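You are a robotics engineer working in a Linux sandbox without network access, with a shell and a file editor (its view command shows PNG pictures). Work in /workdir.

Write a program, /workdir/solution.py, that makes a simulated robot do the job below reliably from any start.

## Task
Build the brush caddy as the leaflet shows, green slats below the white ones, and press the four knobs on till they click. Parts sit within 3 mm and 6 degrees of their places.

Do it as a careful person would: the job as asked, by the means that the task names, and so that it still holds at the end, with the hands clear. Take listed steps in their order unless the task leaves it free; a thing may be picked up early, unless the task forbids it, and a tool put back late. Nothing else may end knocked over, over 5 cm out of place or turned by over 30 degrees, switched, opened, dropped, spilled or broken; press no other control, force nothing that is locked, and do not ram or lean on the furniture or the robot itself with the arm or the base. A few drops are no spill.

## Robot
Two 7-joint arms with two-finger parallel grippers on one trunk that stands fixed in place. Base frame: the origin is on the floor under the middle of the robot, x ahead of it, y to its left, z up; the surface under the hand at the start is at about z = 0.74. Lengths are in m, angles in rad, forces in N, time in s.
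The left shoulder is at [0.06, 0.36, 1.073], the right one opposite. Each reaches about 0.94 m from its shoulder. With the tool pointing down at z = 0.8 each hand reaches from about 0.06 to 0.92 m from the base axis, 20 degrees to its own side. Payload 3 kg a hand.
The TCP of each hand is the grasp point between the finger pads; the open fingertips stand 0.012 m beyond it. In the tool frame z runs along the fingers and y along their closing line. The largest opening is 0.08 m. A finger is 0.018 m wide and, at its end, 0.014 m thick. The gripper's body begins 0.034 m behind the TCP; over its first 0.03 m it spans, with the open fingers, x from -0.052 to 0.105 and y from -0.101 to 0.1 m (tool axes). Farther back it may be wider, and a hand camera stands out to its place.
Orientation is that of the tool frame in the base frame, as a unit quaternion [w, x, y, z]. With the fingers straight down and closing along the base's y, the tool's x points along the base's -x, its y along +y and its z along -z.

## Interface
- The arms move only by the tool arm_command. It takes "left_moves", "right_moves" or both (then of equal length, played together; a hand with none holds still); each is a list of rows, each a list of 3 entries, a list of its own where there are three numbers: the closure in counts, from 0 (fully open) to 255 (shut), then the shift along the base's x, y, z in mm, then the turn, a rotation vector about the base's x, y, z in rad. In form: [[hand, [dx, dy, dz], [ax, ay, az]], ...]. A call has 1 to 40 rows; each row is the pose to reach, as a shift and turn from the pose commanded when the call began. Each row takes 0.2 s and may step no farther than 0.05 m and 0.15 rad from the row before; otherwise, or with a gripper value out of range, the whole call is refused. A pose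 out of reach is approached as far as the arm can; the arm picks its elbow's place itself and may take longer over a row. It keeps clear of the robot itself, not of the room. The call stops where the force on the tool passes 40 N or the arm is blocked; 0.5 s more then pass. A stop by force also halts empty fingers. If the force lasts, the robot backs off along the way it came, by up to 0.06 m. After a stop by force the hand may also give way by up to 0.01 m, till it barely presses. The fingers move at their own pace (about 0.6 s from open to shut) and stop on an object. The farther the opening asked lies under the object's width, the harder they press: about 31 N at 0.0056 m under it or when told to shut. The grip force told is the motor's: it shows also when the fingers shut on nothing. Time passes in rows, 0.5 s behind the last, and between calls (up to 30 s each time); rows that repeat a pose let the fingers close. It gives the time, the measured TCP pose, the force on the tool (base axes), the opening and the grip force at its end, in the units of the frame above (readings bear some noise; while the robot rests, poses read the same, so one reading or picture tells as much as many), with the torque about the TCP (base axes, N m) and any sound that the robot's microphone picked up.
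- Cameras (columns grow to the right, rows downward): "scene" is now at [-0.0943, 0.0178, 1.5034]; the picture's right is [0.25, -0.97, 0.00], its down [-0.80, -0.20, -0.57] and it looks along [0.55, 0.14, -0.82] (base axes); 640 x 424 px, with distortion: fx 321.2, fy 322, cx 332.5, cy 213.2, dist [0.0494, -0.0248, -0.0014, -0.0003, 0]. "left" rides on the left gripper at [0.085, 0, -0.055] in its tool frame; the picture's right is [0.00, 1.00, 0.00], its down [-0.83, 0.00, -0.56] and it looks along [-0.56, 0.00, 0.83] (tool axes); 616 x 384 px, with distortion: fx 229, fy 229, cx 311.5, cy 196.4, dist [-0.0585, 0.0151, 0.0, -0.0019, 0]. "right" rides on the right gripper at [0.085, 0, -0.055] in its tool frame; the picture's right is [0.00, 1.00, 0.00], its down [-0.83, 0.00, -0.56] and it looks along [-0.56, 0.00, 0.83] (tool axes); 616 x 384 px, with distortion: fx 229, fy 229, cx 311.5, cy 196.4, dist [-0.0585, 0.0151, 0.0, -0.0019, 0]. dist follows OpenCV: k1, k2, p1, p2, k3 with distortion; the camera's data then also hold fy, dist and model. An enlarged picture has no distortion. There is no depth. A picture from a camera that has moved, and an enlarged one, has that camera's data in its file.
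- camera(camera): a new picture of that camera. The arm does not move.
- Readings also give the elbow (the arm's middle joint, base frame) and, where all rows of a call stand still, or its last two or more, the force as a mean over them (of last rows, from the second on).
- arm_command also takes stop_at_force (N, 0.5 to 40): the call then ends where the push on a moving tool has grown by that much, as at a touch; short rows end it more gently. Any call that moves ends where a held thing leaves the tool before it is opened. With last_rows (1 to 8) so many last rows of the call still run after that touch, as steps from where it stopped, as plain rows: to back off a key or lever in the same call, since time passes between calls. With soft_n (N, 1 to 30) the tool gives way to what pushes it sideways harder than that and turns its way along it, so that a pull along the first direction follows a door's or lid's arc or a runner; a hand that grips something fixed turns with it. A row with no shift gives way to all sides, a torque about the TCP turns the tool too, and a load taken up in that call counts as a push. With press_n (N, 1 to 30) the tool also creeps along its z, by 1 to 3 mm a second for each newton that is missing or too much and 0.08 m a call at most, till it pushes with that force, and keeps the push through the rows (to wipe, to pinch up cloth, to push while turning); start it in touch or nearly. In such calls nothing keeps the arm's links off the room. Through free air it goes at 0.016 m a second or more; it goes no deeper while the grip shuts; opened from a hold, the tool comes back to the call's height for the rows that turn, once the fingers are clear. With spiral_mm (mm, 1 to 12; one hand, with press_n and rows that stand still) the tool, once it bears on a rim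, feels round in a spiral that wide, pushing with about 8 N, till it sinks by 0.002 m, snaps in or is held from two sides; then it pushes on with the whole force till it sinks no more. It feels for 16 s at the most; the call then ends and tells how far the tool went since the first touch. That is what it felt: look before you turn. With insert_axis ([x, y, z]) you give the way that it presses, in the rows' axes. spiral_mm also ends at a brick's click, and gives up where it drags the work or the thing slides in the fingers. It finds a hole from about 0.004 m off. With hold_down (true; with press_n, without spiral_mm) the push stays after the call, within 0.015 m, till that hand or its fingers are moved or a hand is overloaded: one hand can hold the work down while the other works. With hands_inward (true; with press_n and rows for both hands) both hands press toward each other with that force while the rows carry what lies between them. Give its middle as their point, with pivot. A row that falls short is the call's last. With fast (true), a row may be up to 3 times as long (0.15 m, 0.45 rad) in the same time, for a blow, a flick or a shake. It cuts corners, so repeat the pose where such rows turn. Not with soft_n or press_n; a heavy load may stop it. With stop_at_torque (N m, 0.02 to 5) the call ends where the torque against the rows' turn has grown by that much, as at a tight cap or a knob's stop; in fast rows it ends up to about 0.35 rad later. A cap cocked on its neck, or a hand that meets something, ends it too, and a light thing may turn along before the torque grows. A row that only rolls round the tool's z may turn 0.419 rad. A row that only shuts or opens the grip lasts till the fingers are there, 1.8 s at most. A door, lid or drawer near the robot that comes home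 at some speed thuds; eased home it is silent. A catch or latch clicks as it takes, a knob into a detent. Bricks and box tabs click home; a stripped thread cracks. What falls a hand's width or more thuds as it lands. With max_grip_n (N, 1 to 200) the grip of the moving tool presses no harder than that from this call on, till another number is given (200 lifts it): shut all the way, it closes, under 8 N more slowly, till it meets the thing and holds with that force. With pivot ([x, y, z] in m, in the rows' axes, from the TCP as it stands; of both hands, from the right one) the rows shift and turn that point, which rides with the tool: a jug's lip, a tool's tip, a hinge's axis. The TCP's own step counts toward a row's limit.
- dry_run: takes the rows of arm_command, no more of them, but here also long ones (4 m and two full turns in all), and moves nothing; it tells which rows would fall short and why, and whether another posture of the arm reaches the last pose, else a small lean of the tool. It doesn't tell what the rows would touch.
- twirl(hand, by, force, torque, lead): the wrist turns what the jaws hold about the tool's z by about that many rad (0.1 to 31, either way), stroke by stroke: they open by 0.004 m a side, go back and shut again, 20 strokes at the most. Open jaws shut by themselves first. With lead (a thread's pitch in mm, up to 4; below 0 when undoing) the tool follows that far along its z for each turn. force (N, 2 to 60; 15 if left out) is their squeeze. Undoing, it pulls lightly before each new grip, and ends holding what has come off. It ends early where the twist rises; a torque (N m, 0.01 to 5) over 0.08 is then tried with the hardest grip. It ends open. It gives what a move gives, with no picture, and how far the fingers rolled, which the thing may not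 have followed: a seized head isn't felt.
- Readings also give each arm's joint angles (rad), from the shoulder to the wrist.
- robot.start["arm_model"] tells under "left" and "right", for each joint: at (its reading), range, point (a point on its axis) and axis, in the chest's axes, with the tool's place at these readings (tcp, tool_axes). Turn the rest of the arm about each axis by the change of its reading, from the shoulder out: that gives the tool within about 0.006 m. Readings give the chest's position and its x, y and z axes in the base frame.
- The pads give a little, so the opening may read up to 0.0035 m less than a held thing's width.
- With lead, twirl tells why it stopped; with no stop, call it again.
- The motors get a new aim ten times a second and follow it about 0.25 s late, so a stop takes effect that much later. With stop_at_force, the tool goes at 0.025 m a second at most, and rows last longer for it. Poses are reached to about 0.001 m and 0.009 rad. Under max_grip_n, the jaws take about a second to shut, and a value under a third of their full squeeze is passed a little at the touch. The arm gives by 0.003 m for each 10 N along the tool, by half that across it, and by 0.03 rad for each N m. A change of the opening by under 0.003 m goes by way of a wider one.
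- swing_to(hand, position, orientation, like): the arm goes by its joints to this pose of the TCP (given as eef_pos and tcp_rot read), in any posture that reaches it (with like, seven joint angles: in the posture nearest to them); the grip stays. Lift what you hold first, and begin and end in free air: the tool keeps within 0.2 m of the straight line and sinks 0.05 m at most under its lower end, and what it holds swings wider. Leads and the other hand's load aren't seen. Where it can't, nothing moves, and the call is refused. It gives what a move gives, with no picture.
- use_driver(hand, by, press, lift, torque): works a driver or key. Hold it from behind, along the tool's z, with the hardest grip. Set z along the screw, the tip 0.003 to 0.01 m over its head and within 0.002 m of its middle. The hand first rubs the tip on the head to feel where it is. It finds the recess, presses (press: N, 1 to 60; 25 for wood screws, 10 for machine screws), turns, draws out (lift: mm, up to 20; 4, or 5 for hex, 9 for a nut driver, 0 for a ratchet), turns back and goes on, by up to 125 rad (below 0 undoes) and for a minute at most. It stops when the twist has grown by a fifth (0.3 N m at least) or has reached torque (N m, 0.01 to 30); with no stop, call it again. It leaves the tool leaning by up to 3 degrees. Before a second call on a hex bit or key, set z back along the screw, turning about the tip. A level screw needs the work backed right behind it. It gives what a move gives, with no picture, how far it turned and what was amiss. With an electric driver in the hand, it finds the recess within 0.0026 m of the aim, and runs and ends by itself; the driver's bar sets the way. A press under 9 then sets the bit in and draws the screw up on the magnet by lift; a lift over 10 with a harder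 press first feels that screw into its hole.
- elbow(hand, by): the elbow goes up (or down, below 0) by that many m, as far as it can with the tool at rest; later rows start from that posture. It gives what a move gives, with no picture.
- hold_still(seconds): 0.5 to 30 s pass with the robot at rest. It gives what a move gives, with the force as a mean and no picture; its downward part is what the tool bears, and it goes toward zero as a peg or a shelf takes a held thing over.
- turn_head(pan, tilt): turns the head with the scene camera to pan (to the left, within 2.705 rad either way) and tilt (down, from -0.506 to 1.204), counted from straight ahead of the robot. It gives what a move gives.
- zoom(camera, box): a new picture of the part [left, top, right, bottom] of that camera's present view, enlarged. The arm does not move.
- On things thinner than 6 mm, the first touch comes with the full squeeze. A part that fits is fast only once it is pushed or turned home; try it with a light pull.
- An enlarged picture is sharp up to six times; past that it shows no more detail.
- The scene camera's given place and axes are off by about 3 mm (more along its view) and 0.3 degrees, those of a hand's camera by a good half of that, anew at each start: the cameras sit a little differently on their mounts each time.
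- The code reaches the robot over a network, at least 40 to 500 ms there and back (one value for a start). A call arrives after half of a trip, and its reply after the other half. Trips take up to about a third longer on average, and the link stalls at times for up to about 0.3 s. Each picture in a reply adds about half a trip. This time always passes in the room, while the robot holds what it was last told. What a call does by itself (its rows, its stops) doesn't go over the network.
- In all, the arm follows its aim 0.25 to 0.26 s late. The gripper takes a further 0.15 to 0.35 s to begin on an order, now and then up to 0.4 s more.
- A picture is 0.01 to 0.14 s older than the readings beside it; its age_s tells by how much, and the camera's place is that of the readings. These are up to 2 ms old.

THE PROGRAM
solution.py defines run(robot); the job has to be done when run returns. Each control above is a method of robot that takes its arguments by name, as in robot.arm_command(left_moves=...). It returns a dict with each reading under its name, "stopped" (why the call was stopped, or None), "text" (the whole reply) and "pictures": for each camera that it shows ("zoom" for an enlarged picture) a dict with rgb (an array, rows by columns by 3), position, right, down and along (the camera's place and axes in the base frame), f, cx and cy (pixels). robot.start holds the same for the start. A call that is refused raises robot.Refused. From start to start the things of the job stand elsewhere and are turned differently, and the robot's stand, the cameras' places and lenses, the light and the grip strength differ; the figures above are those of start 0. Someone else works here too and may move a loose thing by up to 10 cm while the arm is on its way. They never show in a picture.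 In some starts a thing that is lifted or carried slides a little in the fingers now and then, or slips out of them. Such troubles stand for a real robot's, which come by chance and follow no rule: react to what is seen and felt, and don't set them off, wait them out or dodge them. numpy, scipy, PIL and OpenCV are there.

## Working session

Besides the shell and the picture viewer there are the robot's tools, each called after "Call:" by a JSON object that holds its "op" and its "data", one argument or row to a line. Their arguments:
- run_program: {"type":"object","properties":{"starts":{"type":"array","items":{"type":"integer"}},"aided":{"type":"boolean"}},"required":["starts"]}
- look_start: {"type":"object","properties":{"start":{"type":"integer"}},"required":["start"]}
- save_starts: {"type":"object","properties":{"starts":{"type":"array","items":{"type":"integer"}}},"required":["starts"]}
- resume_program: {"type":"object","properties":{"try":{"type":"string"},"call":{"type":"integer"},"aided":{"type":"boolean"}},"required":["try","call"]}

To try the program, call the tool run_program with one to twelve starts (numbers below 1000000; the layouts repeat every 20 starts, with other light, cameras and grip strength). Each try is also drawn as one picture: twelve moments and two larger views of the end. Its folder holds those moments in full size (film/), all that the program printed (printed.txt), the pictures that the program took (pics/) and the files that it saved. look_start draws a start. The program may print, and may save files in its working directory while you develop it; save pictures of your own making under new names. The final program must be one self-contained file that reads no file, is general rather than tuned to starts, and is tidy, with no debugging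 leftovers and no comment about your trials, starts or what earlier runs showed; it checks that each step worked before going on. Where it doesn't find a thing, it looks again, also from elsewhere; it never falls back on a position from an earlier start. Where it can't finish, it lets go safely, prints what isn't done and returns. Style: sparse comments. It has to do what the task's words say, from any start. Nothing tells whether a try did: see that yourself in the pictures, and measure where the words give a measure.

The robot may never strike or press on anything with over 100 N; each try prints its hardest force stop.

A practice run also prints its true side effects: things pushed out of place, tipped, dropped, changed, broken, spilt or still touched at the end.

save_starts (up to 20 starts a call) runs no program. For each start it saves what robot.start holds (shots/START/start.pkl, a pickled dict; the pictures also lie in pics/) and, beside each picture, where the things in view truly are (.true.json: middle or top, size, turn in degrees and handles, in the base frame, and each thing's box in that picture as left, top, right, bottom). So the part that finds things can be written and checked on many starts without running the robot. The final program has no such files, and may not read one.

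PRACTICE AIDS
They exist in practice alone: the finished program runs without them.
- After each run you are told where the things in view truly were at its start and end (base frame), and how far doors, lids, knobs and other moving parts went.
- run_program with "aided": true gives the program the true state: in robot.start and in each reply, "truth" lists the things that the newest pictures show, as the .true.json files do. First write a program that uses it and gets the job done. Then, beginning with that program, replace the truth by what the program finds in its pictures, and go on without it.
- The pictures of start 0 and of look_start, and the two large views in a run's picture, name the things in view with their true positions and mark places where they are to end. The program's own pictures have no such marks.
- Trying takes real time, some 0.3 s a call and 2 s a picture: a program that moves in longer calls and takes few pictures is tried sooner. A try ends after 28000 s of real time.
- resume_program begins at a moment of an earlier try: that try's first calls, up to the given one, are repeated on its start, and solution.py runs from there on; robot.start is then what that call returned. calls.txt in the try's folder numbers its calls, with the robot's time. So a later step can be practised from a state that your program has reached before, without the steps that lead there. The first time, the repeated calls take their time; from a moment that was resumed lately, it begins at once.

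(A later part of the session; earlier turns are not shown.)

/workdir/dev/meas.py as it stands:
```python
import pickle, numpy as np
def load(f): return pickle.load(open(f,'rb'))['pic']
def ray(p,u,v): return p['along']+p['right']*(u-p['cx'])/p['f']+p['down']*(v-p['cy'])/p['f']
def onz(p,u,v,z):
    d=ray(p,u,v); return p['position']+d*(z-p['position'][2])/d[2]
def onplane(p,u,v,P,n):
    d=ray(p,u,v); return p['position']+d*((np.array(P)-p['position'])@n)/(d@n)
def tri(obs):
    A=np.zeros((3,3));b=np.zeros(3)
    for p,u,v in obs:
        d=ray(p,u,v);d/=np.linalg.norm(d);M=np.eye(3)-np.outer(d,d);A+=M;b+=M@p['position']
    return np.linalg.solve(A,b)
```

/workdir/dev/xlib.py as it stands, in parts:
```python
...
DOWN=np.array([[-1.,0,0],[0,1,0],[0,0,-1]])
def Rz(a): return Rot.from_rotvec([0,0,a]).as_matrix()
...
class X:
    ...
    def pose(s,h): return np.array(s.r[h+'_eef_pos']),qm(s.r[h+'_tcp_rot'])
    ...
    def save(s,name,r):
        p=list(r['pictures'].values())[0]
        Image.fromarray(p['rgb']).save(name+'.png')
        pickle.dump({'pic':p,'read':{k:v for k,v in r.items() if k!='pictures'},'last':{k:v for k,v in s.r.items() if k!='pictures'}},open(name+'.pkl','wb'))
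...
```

```bash
cd /workdir; cat runs/008*/log.txt; python3 - <<'E'
import pickle
from PIL import Image
D=pickle.load(open('runs/007_start21/data.pkl','rb'))
W=Image.new('RGB',(616*2,384*3))
for i,k in enumerate([0,1,2,4,8,9]):
    v=D['views'][k]; W.paste(Image.fromarray(v['pic']['rgb']),((i%2)*616,(i//2)*384))
print({k:x for k,x in D['views'][0]['pic'].items() if k!='rgb'},D['views'][0]['keys'])
W.save('pics/m.png')
E
```

```text
big 2.0 [-1.  -1.   1.3] [-2. -4.  0.] [0.4, 0.4, 0.5] None
big 4.0 [-0.5 -1.3  0.7] [0. 4. 0.] [0.4, 0.4, 0.6] None
 still 5.1 [-0.8 -1.3  0.5] [0. 0. 0.] [-0.7, -0.5, 0.0] None
 still 6.2 [-0.8 -1.3  0.5] [0. 0. 0.] [0.4, -0.1, 0.3] None
 still 7.2 [-0.8 -1.3  0.5] [0. 0. 0.] [-0.4, 0.2, -0.4] None
 zero 8.1 [-0.8 -1.3  0.5] [0. 0. 0.] [-0.1, 0.3, 0.8] None
big hold3 10.7 [-1.  -0.6  1.1] [0. 0. 0.] [-0.9, 0.4, 0.5] None
big ease 13.7 [-1.2 -1.5 -1.1] [0. 2. 0.] [0.6, -0.4, -0.3] None
 still 14.8 [-1.4 -1.5 -0.8] [0. 0. 0.] [0.4, -0.1, -0.4] None
big ease 18.0 [-1.2 -0.9  0.4] [ 3.  1. -2.] [0.2, -0.3, -0.7] None
 still 19.0 [-1.2 -0.4  0.6] [ 3.  1. -2.] [-0.7, -0.3, -0.6] None
10mm 19.9 [-0.4 -0.4  0.2] [ 3.  1. -2.] [0.1, 0.2, -0.3] None
10mm 20.6 [-0.2  0.9  1.1] [ 3.  1. -2.] [0.6, -0.1, 0.1] None
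10mm 21.4 [-0.1  0.4  0. ] [ 3.  1. -2.] [0.3, -0.1, 0.4] None
10mm 22.2 [0.  0.4 1. ] [ 4. -0. -2.] [-0.3, -0.3, 0.3] None
10mm slow 23.6 [-0.6 -0.3 -0.1] [ 3.  1. -2.] [-0.2, 0.0, -0.3] None
10mm slow 25.1 [-1.6 -0.3  0. ] [ 3.  1. -2.] [0.0, 0.8, 0.0] None
10mm slow 26.5 [-1.   0.2 -1. ] [ 3.  1. -2.] [-0.3, 0.0, -0.5] None
10mm slow 27.9 [ 0.3  0.3 -1.4] [ 3.  1. -2.] [-0.4, -0.3, -0.3] None
.5mm 28.7 [-0.3  0.2 -0.6] [ 3.  1. -2.] [-0.1, -0.1, 0.4] None
.5mm 29.5 [ 0.1  0.4 -0.3] [ 3.  1. -2.] [0.8, 0.0, -0.5] None
.5mm 30.3 [0.4 0.  0. ] [ 3.  1. -2.] [-0.5, -0.8, 0.1] None
.5mm 31.1 [-0.6  1.1 -0.4] [ 3.  1. -2.] [0.2, 0.5, 0.6] None
2mm 31.9 [-0.5  0.1 -0.5] [ 3.  1. -2.] [0.7, 0.2, -0.9] None
2mm 32.7 [-0.6  0.4  0.8] [ 3.  1. -2.] [-0.3, -0.1, -0.1] None
2mm 33.5 [-0.3  0.1  0.9] [ 3.  1. -2.] [-0.4, -0.3, 0.3] None
guard 34.9 [ 0.7  0.1 -0.1] [ 3.  1. -2.] [-0.9, 0.5, -0.3] None
guard 36.3 [-0.3 -1.4 -0.6] [ 4. -0. -2.] [0.3, -0.9, 0.0] None
guard 37.7 [ 0.2 -2.2 -0.3] [ 3.  1. -2.] [-0.9, 0.3, -0.4] None
big ease 41.3 [ 0.2 -1.7  0. ] [2. 0. 2.] [-0.6, -0.6, 0.2] None
big ease 43.3 [ 0.3  0.  -2. ] [2. 2. 0.] [0.6, 0.2, 0.5] None
shut 44.9 [ 0.1 -0.5 -2. ] [2. 2. 2.] [-0.2, 0.0, 0.9] None
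-80 {} 46.3 [0.419, 0.1983, 0.7686] [1.0, -0.1, 0.5] None
-30 {'stop_at_force': 4} 47.5 [0.4198, 0.1986, 0.7644] [0.0, -0.1, 0.1] stopped in row 3 (left hand): the force on the tool changed by as much as was asked; the commanded pose now lies on the row's line, as far along as the tool got
0 {} 48.5 [0.4198, 0.1985, 0.7644] [0.5, -0.2, 0.0] None
10 {} 49.3 [0.4196, 0.1999, 0.7729] [0.2, -0.2, -0.3] None
-20 {'stop_at_force': 4} 51.3 [0.42, 0.1994, 0.7642] [0.5, -0.5, 0.7] stopped in row 7 (left hand): the force on the tool changed by as much as was asked; the commanded pose now lies on the row's line, as far along as the tool got
-3 {} 52.5 [0.4203, 0.1999, 0.7642] [-0.2, -0.9, 7.9] None
-3 {} 53.7 [0.4206, 0.2002, 0.764] [-2.6, 2.6, 18.7] None
10 {} 54.5 [0.4195, 0.2001, 0.7674] [0.3, -0.3, -0.3] None
0 {'press_n': 10} 55.7 [0.4207, 0.1999, 0.7643] [-0.8, 2.6, 10.4] None
0 {} 56.9 [0.4207, 0.1999, 0.7643] [-1.1, 1.2, 11.7] None
10 {} 57.7 [0.4195, 0.2003, 0.7694] [-0.6, -0.2, -0.2] None
{'position': array([0.3588, 0.4167, 1.1693]), 'right': array([0.0041, 1.    , 0.003 ]), 'down': array([ 0.9768, -0.0047,  0.2143]), 'along': array([ 0.2143,  0.0021, -0.9768]), 'f': 216.1, 'cx': 308.7, 'cy': 196.6, 'age_s': 0.019} ['stopped', 'text', '0.94 times; it has an f, cx and cy of its own', 'truth', 'pictures']
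```

View /workdir/pics/m.png

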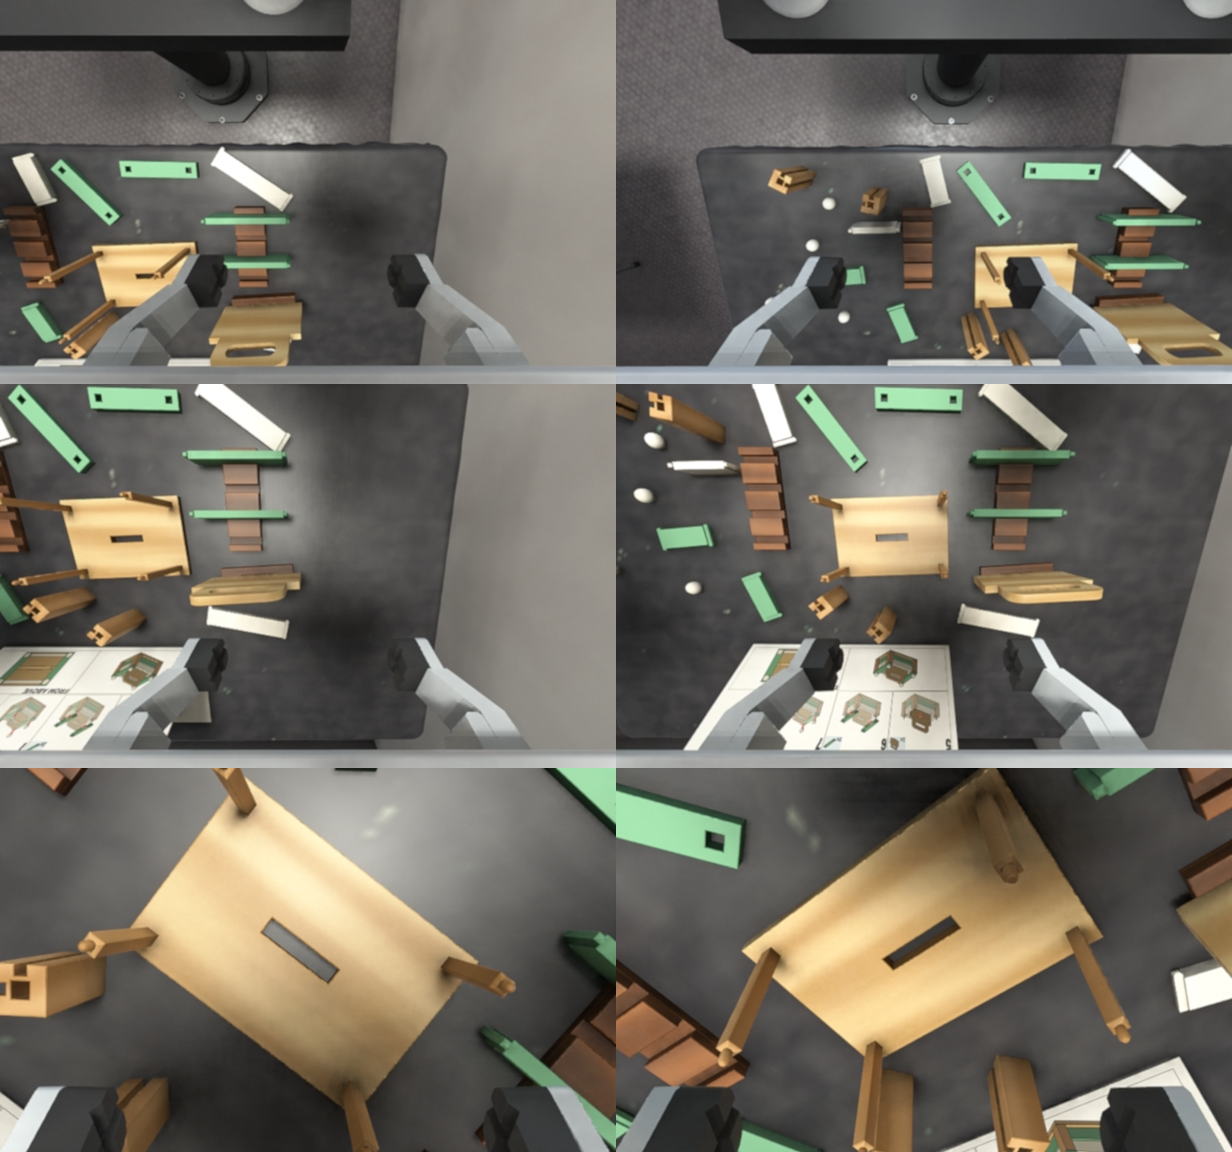

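```bash
cd /workdir; cat > dev/e6.py <<'E'
def run(robot):
    x=X(robot); d=np.radians; L=open('log.txt','w')
    h='left'; cmd=list(x.pose(h)); G=[0]
    def err():
        p,R=x.pose(h); return np.r_[(p-cmd[0])*1000,Rot.from_matrix(R@cmd[1].T).as_rotvec()*1000]
    def go(p,R=None,step=.045,hold=0,**kw):
        R=cmd[1] if R is None else R
        dp=np.array(p)-cmd[0]; w=Rot.from_matrix(R@cmd[1].T).as_rotvec()
        n=max(1,int(np.ceil(np.linalg.norm(dp)/step)),int(np.ceil(np.linalg.norm(w)/.14)))
        s=[min(i,n)/n for i in range(1,n+1+hold)]
        cmd[:]=np.array(p,float),R
        x.r=robot.arm_command(**{h+'_moves':[[G[0],list(map(float,dp*1000*t)),list(map(float,w*t))] for t in s]},**kw)
    np.set_printoptions(precision=1,suppress=True,linewidth=200)
    go([.5,.45,1.1],DOWN)
    for name,D,kw in [('200',.2,{}),('200h',.2,dict(hold=2)),('200 s10',.2,dict(step=.015)),('40',.04,{}),('40 s5',.04,dict(step=.005)),('40 guard',.04,dict(stop_at_force=5)),('40 soft',.04,dict(soft_n=2,step=.005)),('5',.005,{}),('1',.001,{}),('.3',.0003,{}),('.1',.0001,{})]:
        E=[]
        for i in range(8):
            go(cmd[0]+[0,0,D*(1 if i%2==0 else -1)],**kw); E.append(err())
        E=np.array(E); print(name,'x',E[:,0],'y',E[:,1],'z',E[:,2],'rot',E[:,3:].std(0),file=L,flush=True)
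    G[0]=255
    go([.55,.52,1.0]); go([.55,.52,.77])
    x.r=robot.arm_command(left_moves=[[255,[0,0,-30],[0,0,0]]],stop_at_force=3)
    for D,n in [(60,2),(60,20),(6,2)]:
        o=[]
        for i in range(8):
            x.r=robot.arm_command(left_moves=[[255,[0,0,4],[0,0,0]]]); a=x.pose(h)[0]
            x.r=robot.arm_command(left_moves=[[255,[0,0,-D*k/n],[0,0,0]] for k in range(1,n+1)],stop_at_force=3); b=x.pose(h)[0]
            o.append(np.r_[a[:2]-[.55,.52],b[:2]-a[:2],b[2]]*1000)
        print(D,n,np.array(o).T,file=L,flush=True)
    robot.arm_command(left_moves=[[255,[0,0,40],[0,0,0]]])
E
cat dev/xlib.py dev/e6.py > solution.py
```

```text
(no output)
```

Call:
{"op": "run_program", "data": {
  "starts": [22]
}}

```text
start 22: the program ran to its end; ended at 212 s after 141 calls; force stops 3, the hardest at 40 N; side effects: none; picture: runs/009_start22/film.png
truly, at the start (base frame, m): caddy floor middle [0.622, 0.046, 0.799], turned 87.0 degrees; grooved post middle [0.404, -0.406, 0.782], turned 109.0 degrees; grooved post middle [0.466, -0.162, 0.782], turned -15.0 degrees; grooved post middle [0.793, 0.063, 0.782], turned -95.0 degrees; grooved post middle [0.517, -0.409, 0.782], turned 119.0 degrees; long slat middle [0.788, 0.208, 0.746], turned 92.0 degrees; long slat middle [0.546, 0.279, 0.765], turned -85.0 degrees; long slat middle [0.591, 0.283, 0.765], turned -85.0 degrees; long slat middle [0.429, 0.418, 0.746], turned 35.0 degrees; short slat middle [0.436, -0.291, 0.746], turned 118.0 degrees; short slat middle [0.757, -0.087, 0.746], turned -68.0 degrees; short slat middle [0.645, -0.36, 0.746], turned 120.0 degrees; short slat middle [0.573, -0.184, 0.765], turned -108.0 degrees; handle board middle [0.699, 0.333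, 0.821], turned -88.0 degrees; top rail middle [0.411, 0.14, 0.746], turned 12.0 degrees; top rail middle [0.385, -0.065, 0.746], turned 0.0 degrees
truly, at the end (base frame, m): caddy floor middle [0.622, 0.046, 0.799], turned 87.0 degrees; grooved post middle [0.404, -0.406, 0.782], turned 109.0 degrees; grooved post middle [0.466, -0.162, 0.782], turned -15.0 degrees; grooved post middle [0.793, 0.063, 0.782], turned -95.0 degrees; grooved post middle [0.517, -0.409, 0.782], turned 119.0 degrees; long slat middle [0.788, 0.208, 0.746], turned 92.0 degrees; long slat middle [0.546, 0.279, 0.765], turned -85.0 degrees; long slat middle [0.591, 0.283, 0.765], turned -85.0 degrees; long slat middle [0.429, 0.418, 0.746], turned 35.0 degrees; short slat middle [0.436, -0.291, 0.746], turned 118.0 degrees; short slat middle [0.757, -0.087, 0.746], turned -68.0 degrees; short slat middle [0.645, -0.36, 0.746], turned 120.0 degrees; short slat middle [0.573, -0.184, 0.765], turned -108.0 degrees; handle board middle [0.699, 0.333, 0.821], turned -88.0 degrees; top rail middle [0.411, 0.14, 0.746], turned 12.0 degrees; top rail middle [0.385, -0.065, 0.746], turned 0.0 degrees
```

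```bash
cd /workdir; cat runs/009*/log.txt
```

```text
200 x [ 1.   1.6  2.4  2.3  0.  -0.8  0.1 -1.2] y [-1.   0.2 -1.2  1.9  1.8  0.7  0.8  2.2] z [-0.2  1.8  1.3  0.4  1.2 -3.1 -1.7  0.6] rot [0. 1. 0.]
200h x [-0.2  3.3  0.6 -2.3 -2.   0.7  2.8  2.7] y [ 0.8  0.5  2.6  0.4  0.4 -1.3 -1.2  3.3] z [ 1.8 -0.3  1.9 -0.9  1.7 -2.5 -3.7  0. ] rot [0. 0. 0.]
200 s10 x [ 0.9  0.2  0.1 -1.7 -1.   0.6  0.5  0.2] y [-0.9  0.4  0.8  0.3  0.9  0.8  1.4  0.2] z [ 0.2 -0.5 -1.1 -0.6  2.2 -0.1  1.1 -0.1] rot [0. 0. 0.]
40 x [1.  3.2 4.  1.6 1.5 0.6 0.9 0. ] y [-2.1 -1.1 -2.2 -0.4 -0.5 -2.6 -2.6  2.1] z [ 0.7 -1.1 -1.1 -0.2 -2.1 -1.3 -1.3 -0.7] rot [0. 1. 0.]
40 s5 x [-0.3  0.9 -0.8 -0.6 -0.5  0.1 -1.2  0.2] y [-0.3 -0.9  0.1  0.4  1.5 -0.9  0.1  0.9] z [ 0.1 -0.3  0.5  0.3 -0.3 -0.3 -0.2  0. ] rot [0. 0. 0.]
40 guard x [-0.9 -0.2 -0.8 -0.6  1.8  0.1 -1.6 -1.2] y [-1.3 -1.7 -0.9  0.9 -1.1 -3.1 -2.3 -2.2] z [-2.1 -0.6 -0.   1.  -1.5  0.7  1.8  0.6] rot [0. 0. 0.]
40 soft x [-0.8 -0.8 -1.4 -1.  -1.3 -1.  -1.3 -0.8] y [-1.9 -2.1 -2.1 -2.2 -2.5 -2.3 -2.4 -2.3] z [1.  0.8 1.2 0.7 0.9 0.5 0.9 1.2] rot [0. 0. 0.]
5 x [-0.9 -1.6 -1.7 -0.5 -1.5 -1.6 -0.9 -2. ] y [-1.8 -2.2 -2.1 -2.1 -2.  -3.2 -3.1 -2.8] z [1.7 1.5 1.5 2.  0.9 1.3 1.1 0.2] rot [0. 0. 0.]
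1 x [-2.1 -2.1 -1.8 -1.9 -1.9 -0.9 -0.8  0. ] y [-1.8 -1.9 -2.  -2.  -2.  -2.1 -2.1 -2. ] z [-0.6  0.3  0.3  1.2  0.2  0.4  0.6  1.4] rot [0. 0. 0.]
.3 x [ 0.  -0.9 -0.8 -0.9 -1.4 -1.3 -1.3 -1.3] y [-2.  -2.1 -2.1 -2.  -2.  -2.  -2.  -2. ] z [1.1 1.3 1.  0.4 1.6 1.8 1.5 1.8] rot [0. 0. 0.]
.1 x [-1.3 -1.3 -1.4 -1.3 -1.3 -1.3 -1.4 -1.4] y [-2.  -2.  -2.  -2.  -2.  -2.  -3.  -2.9] z [1.7 1.8 0.6 0.9 0.8 0.8 0.6 0.8] rot [0. 0. 0.]
60 2 [[ -0.9  -0.8  -0.8  -0.9  -1.4  -1.2  -1.7  -1.4]
 [ -1.5  -1.8  -1.5  -1.9  -2.1  -2.4  -1.3  -2.7]
 [ -0.1  -0.4  -0.2  -0.4   0.   -0.4  -0.2   0. ]
 [ -0.4   0.   -0.1   0.   -0.2   0.3  -1.4  -0.1]
 [752.2 752.5 752.5 752.4 752.4 752.6 752.4 752.3]]
60 20 [[ -1.5  -0.3  -1.3  -2.   -1.7  -1.4  -1.5  -1.2]
 [ -2.8  -2.6  -2.8  -3.5  -3.4  -3.2  -2.2  -2.3]
 [ -0.1  -0.1  -0.2   0.3  -1.1   0.1   0.1  -0.3]
 [  1.3   0.1  -0.5   0.2   0.9   0.1   1.2   0.3]
 [752.4 752.5 752.4 752.4 752.4 752.3 752.4 752.4]]
6 2 [[ -1.3  -1.5  -2.1  -1.3  -2.1  -2.3  -1.5  -1.7]
 [ -2.2  -2.2  -2.2  -1.1  -2.5  -2.   -1.8  -1.9]
 [ -0.2  -0.7  -0.3  -0.1  -0.6  -0.4  -1.    0.1]
 [ -0.1   0.    0.   -0.2   0.7   0.2  -0.3   0.2]
 [752.5 752.5 752.4 752.4 752.4 752.2 752.1 752.6]]
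```

```bash
cd /workdir; python3 - <<'E'
s=open('dev/e6.py').read()
a=s.index("    for name,D,kw in"); 
s=s[:a]+'''    for name,D,kw in [('soft .3',.0003,dict(soft_n=30)),('soft 1',.001,dict(soft_n=30)),('soft 40 fast',.04,dict(soft_n=30)),('soft+guard',.02,dict(soft_n=30,stop_at_force=6,step=.003))]:
        E=[];t0=x.r['clock']
        try:
            for i in range(6):
                go(cmd[0]+np.array([D,0,D])*(1 if i%2==0 else -1),**kw); E.append(err())
        except robot.Refused as e: print(name,e,file=L); continue
        E=np.array(E); print(name,(x.r['clock']-t0)/6,'x',E[:,0],'y',E[:,1],'z',E[:,2],'rot',E[:,3:].std(0),file=L,flush=True)
    for kw in ({},dict(soft_n=30)):
      for rep in range(3):
        P=np.array([.5,.45-.1*rep,1.05]); R=Rz(-.3*rep)@DOWN; go(P,R); o=[]
        for i in range(4):
            p,Rm=x.pose(h); o.append(np.r_[np.linalg.norm(p-P)*1000,Rot.from_matrix(Rm@R.T).magnitude()*1000])
            go(cmd[0]+P-p,R@Rm.T@cmd[1],**kw)
        print('servo',kw,np.array(o).T.ravel(),file=L,flush=True)
    G[0]=255
    go([.55,.52,1.0],DOWN); go([.55,.52,.775],step=.02)
    def gd(dz,n,**kw):
        t0=x.r['clock'];a=x.pose(h)[0]
        try: x.r=robot.arm_command(left_moves=[[255,[0,0,dz*i/n],[0,0,0]] for i in range(1,n+1)],**kw)
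        except robot.Refused as e: print(kw,e,file=L); return
        print(dz,n,kw,round(x.r['clock']-t0,1),(x.pose(h)[0]-a)*1000,x.r['left_eef_pos'][2],x.r['left_wrist_force'],x.r['stopped'],[(k,v) for k,v in x.r.items() if not k.startswith(('left','right','chest','head','text','clock','stopped','pic'))],file=L,flush=True)
    gd(0,10,press_n=8); gd(20,2); gd(0,2,press_n=8); gd(20,2); gd(0,5,press_n=8,soft_n=3,insert_axis=[0,0,-1]); gd(20,2)
    gd(-30,10,soft_n=3,stop_at_force=5); gd(20,2); gd(-24,10,soft_n=3); gd(20,2); gd(-15,5,press_n=8,soft_n=3);gd(10,2); gd(0,2,press_n=15,spiral_mm=2); gd(40,2)
'''
open('dev/e7.py','w').write(s)
E
cat dev/xlib.py dev/e7.py > solution.py
```

```text
(no output)
```

Call:
{"op": "run_program", "data": {
  "starts": [22]
}}

```text
start 22: the program ran to its end; ended at 94 s after 71 calls; force stops 1, the hardest at 40 N; side effects: none; picture: runs/010_start22/film.png
truly, at the start (base frame, m): caddy floor middle [0.622, 0.046, 0.799], turned 87.0 degrees; grooved post middle [0.404, -0.406, 0.782], turned 109.0 degrees; grooved post middle [0.466, -0.162, 0.782], turned -15.0 degrees; grooved post middle [0.793, 0.063, 0.782], turned -95.0 degrees; grooved post middle [0.517, -0.409, 0.782], turned 119.0 degrees; long slat middle [0.788, 0.208, 0.746], turned 92.0 degrees; long slat middle [0.546, 0.279, 0.765], turned -85.0 degrees; long slat middle [0.591, 0.283, 0.765], turned -85.0 degrees; long slat middle [0.429, 0.418, 0.746], turned 35.0 degrees; short slat middle [0.436, -0.291, 0.746], turned 118.0 degrees; short slat middle [0.757, -0.087, 0.746], turned -68.0 degrees; short slat middle [0.645, -0.36, 0.746], turned 120.0 degrees; short slat middle [0.573, -0.184, 0.765], turned -108.0 degrees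; handle board middle [0.699, 0.333, 0.821], turned -88.0 degrees; top rail middle [0.411, 0.14, 0.746], turned 12.0 degrees; top rail middle [0.385, -0.065, 0.746], turned 0.0 degrees
truly, at the end (base frame, m): caddy floor middle [0.622, 0.046, 0.799], turned 87.0 degrees; grooved post middle [0.404, -0.406, 0.782], turned 109.0 degrees; grooved post middle [0.466, -0.162, 0.782], turned -15.0 degrees; grooved post middle [0.793, 0.063, 0.782], turned -95.0 degrees; grooved post middle [0.517, -0.409, 0.782], turned 119.0 degrees; long slat middle [0.788, 0.208, 0.746], turned 92.0 degrees; long slat middle [0.546, 0.279, 0.765], turned -85.0 degrees; long slat middle [0.591, 0.283, 0.765], turned -85.0 degrees; long slat middle [0.429, 0.418, 0.746], turned 35.0 degrees; short slat middle [0.436, -0.291, 0.746], turned 118.0 degrees; short slat middle [0.757, -0.087, 0.746], turned -68.0 degrees; short slat middle [0.645, -0.36, 0.746], turned 120.0 degrees; short slat middle [0.573, -0.184, 0.765], turned -108.0 degrees; handle board middle [0.699, 0.333, 0.821], turned -88.0 degrees; top rail middle [0.411, 0.14, 0.746], turned 12.0 degrees; top rail middle [0.385, -0.065, 0.746], turned 0.0 degrees
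```

```bash
cd /workdir; cat runs/010*/log.txt
```

```text
soft .3 0.8666666666666666 x [2.7 3.  2.7 3.  2.7 3. ] y [2.4 2.4 2.4 2.4 2.4 2.4] z [-0.3  0.  -0.3  0.  -0.3  0. ] rot [0. 0. 0.]
soft 1 0.8666666666666668 x [3.1 3.  3.  3.1 3.  3. ] y [2.4 2.3 2.2 2.3 2.4 2.3] z [-0.1 -0.4 -0.1 -0.3 -0.1 -0.1] rot [0. 0. 0.]
soft 40 fast 1.0833333333333333 x [3.  3.2 2.9 3.2 2.7 3.3] y [2.3 2.2 2.4 1.7 2.8 1.9] z [ 0.2  0.2  0.1 -0.4 -0.2  0.2] rot [0.  2.  0.7]
soft+guard 2.666666666666666 x [2.7 3.1 2.8 2.7 2.9 3.1] y [2.  2.2 2.1 2.  2.7 1.9] z [ 0.1 -0.4 -0.4  0.5  0.2  0.4] rot [0. 0. 0.]
servo {} [3.1 0.5 1.3 1.1 0.  0.  0.  0. ]
servo {} [4.1 0.9 1.  0.5 0.9 0.9 2.2 0.9]
servo {} [4.9 1.  1.  1.  4.6 6.5 3.1 3.1]
servo {'soft_n': 30} [8.4 0.7 0.9 0.5 4.9 4.5 6.3 6.3]
servo {'soft_n': 30} [5.9 0.6 0.4 1.1 2.2 4.6 7.3 5.3]
servo {'soft_n': 30} [9.3 0.5 0.6 0.5 2.3 2.3 2.3 2.3]
0 10 {'press_n': 8} 2.7 [  0.3   0.4 -21. ] 0.7523 [-3.6, -1.7, 7.3] None []
20 2 {} 1.0 [-0.2 -0.2 17.1] 0.7694 [-0.9, 0.2, -0.1] None []
0 2 {'press_n': 8} 1.1 [ 0.1  0.3 -5.7] 0.7637 [0.1, -0.2, -0.6] None []
20 2 {} 1.0 [-0.1 -0.2 19.5] 0.7832 [0.4, 0.6, -0.5] None []
0 5 {'press_n': 8, 'soft_n': 3, 'insert_axis': [0, 0, -1]} 1.7 [ -0.5   0.3 -15.4] 0.7678 [0.0, -0.6, 0.1] None []
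20 2 {} 1.1 [-0.9 -0.7 18.9] 0.7867 [-0.4, 0.7, 0.8] None []
-30 10 {'soft_n': 3, 'stop_at_force': 5} 2.6 [ -0.6   0.3 -30.1] 0.7566 [0.1, 0.0, 0.0] None []
20 2 {} 1.1 [ 1.  -0.3 19.2] 0.7758 [-0.3, -0.4, -0.4] None []
-24 10 {'soft_n': 3} 2.7 [ -0.4   0.5 -23.6] 0.7522 [-0.3, 0.4, 1.3] None []
20 2 {} 1.1 [ 0.  -0.4 20.6] 0.7728 [-0.6, 0.7, -0.4] None []
-15 5 {'press_n': 8, 'soft_n': 3} 1.6 [ -0.1   0.5 -20.5] 0.7523 [-7.7, -2.1, 20.8] None []
10 2 {} 1.1 [ 0.2 -0.1  0. ] 0.7523 [0.3, 0.1, 0.5] None []
0 2 {'press_n': 15, 'spiral_mm': 2} 3.7 [2.4 1.8 0.1] 0.7524 [-0.4, 1.5, 0.8] stopped in row 2 (left hand): the force on the tool passed its limit at 40 N (the readings are from after the stop); the commanded pose is now the measured one [('the left tool went since the first touch', [0.0024, 0.002, 0.0001]), ('stops so far', '1, the hardest at 40 N')]
40 2 {} 1.1 [ 0.8 -2.4 39.4] 0.7918 [0.2, 0.5, -0.5] None [('stops so far', '1, the hardest at 40 N')]
```

```bash
cd /workdir
python3 - <<'E'
import pickle,json,sys,cv2
import numpy as np
sys.path.insert(0,'dev')
from meas import *
np.set_printoptions(precision=0,suppress=True,linewidth=200)
def proj(p,P):
    q=np.array(P)-p['position']; x,y=q@p['right']/(q@p['along']),q@p['down']/(q@p['along'])
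    if 'dist' in p:
        k=p['dist']; r=x*x+y*y; s=1+k[0]*r+k[1]*r*r; x,y=x*s,y*s
    return p['cx']+p['f']*x,p['cy']+p['f']*y
rows=[]
for s in range(20):
    st=pickle.load(open(f'shots/{s}/start.pkl','rb'))
    rows.append(np.hstack([cv2.resize(st['pictures'][c]['rgb'],(256,160),interpolation=cv2.INTER_AREA) for c in ['right']]))
W=np.vstack([np.hstack(rows[i:i+5]) for i in range(0,20,5)])
cv2.imwrite('pics/m.png',W[:,:,::-1])
# leaflet corners in start 0 from scene zoom and hand camera
D=pickle.load(open('runs/007_start20/data.pkl','rb'))
W=np.vstack([np.hstack([D['views'][k]['pic']['rgb'] for k in ks]) for ks in ((3,4),(2,5))]); cv2.imwrite('pics/m2.png',W[:,:,::-1])
p=json.load(open('runs/003_start0/pics/002_zoom.json')); p={k:np.array(v) for k,v in p.items()}
a=onz(p,57,317,.742); b=onz(p,474,411,.742); print(a*1000,b*1000,np.linalg.norm(a-b))
e=(b-a)/np.linalg.norm(b-a); t=onplane(p,571,63,b,e); print((t-b)*1000)
E
```

```text
[704. 371. 742.] [678. -51. 742.] 0.42310385871744427
[101.  -6. 287.]
```

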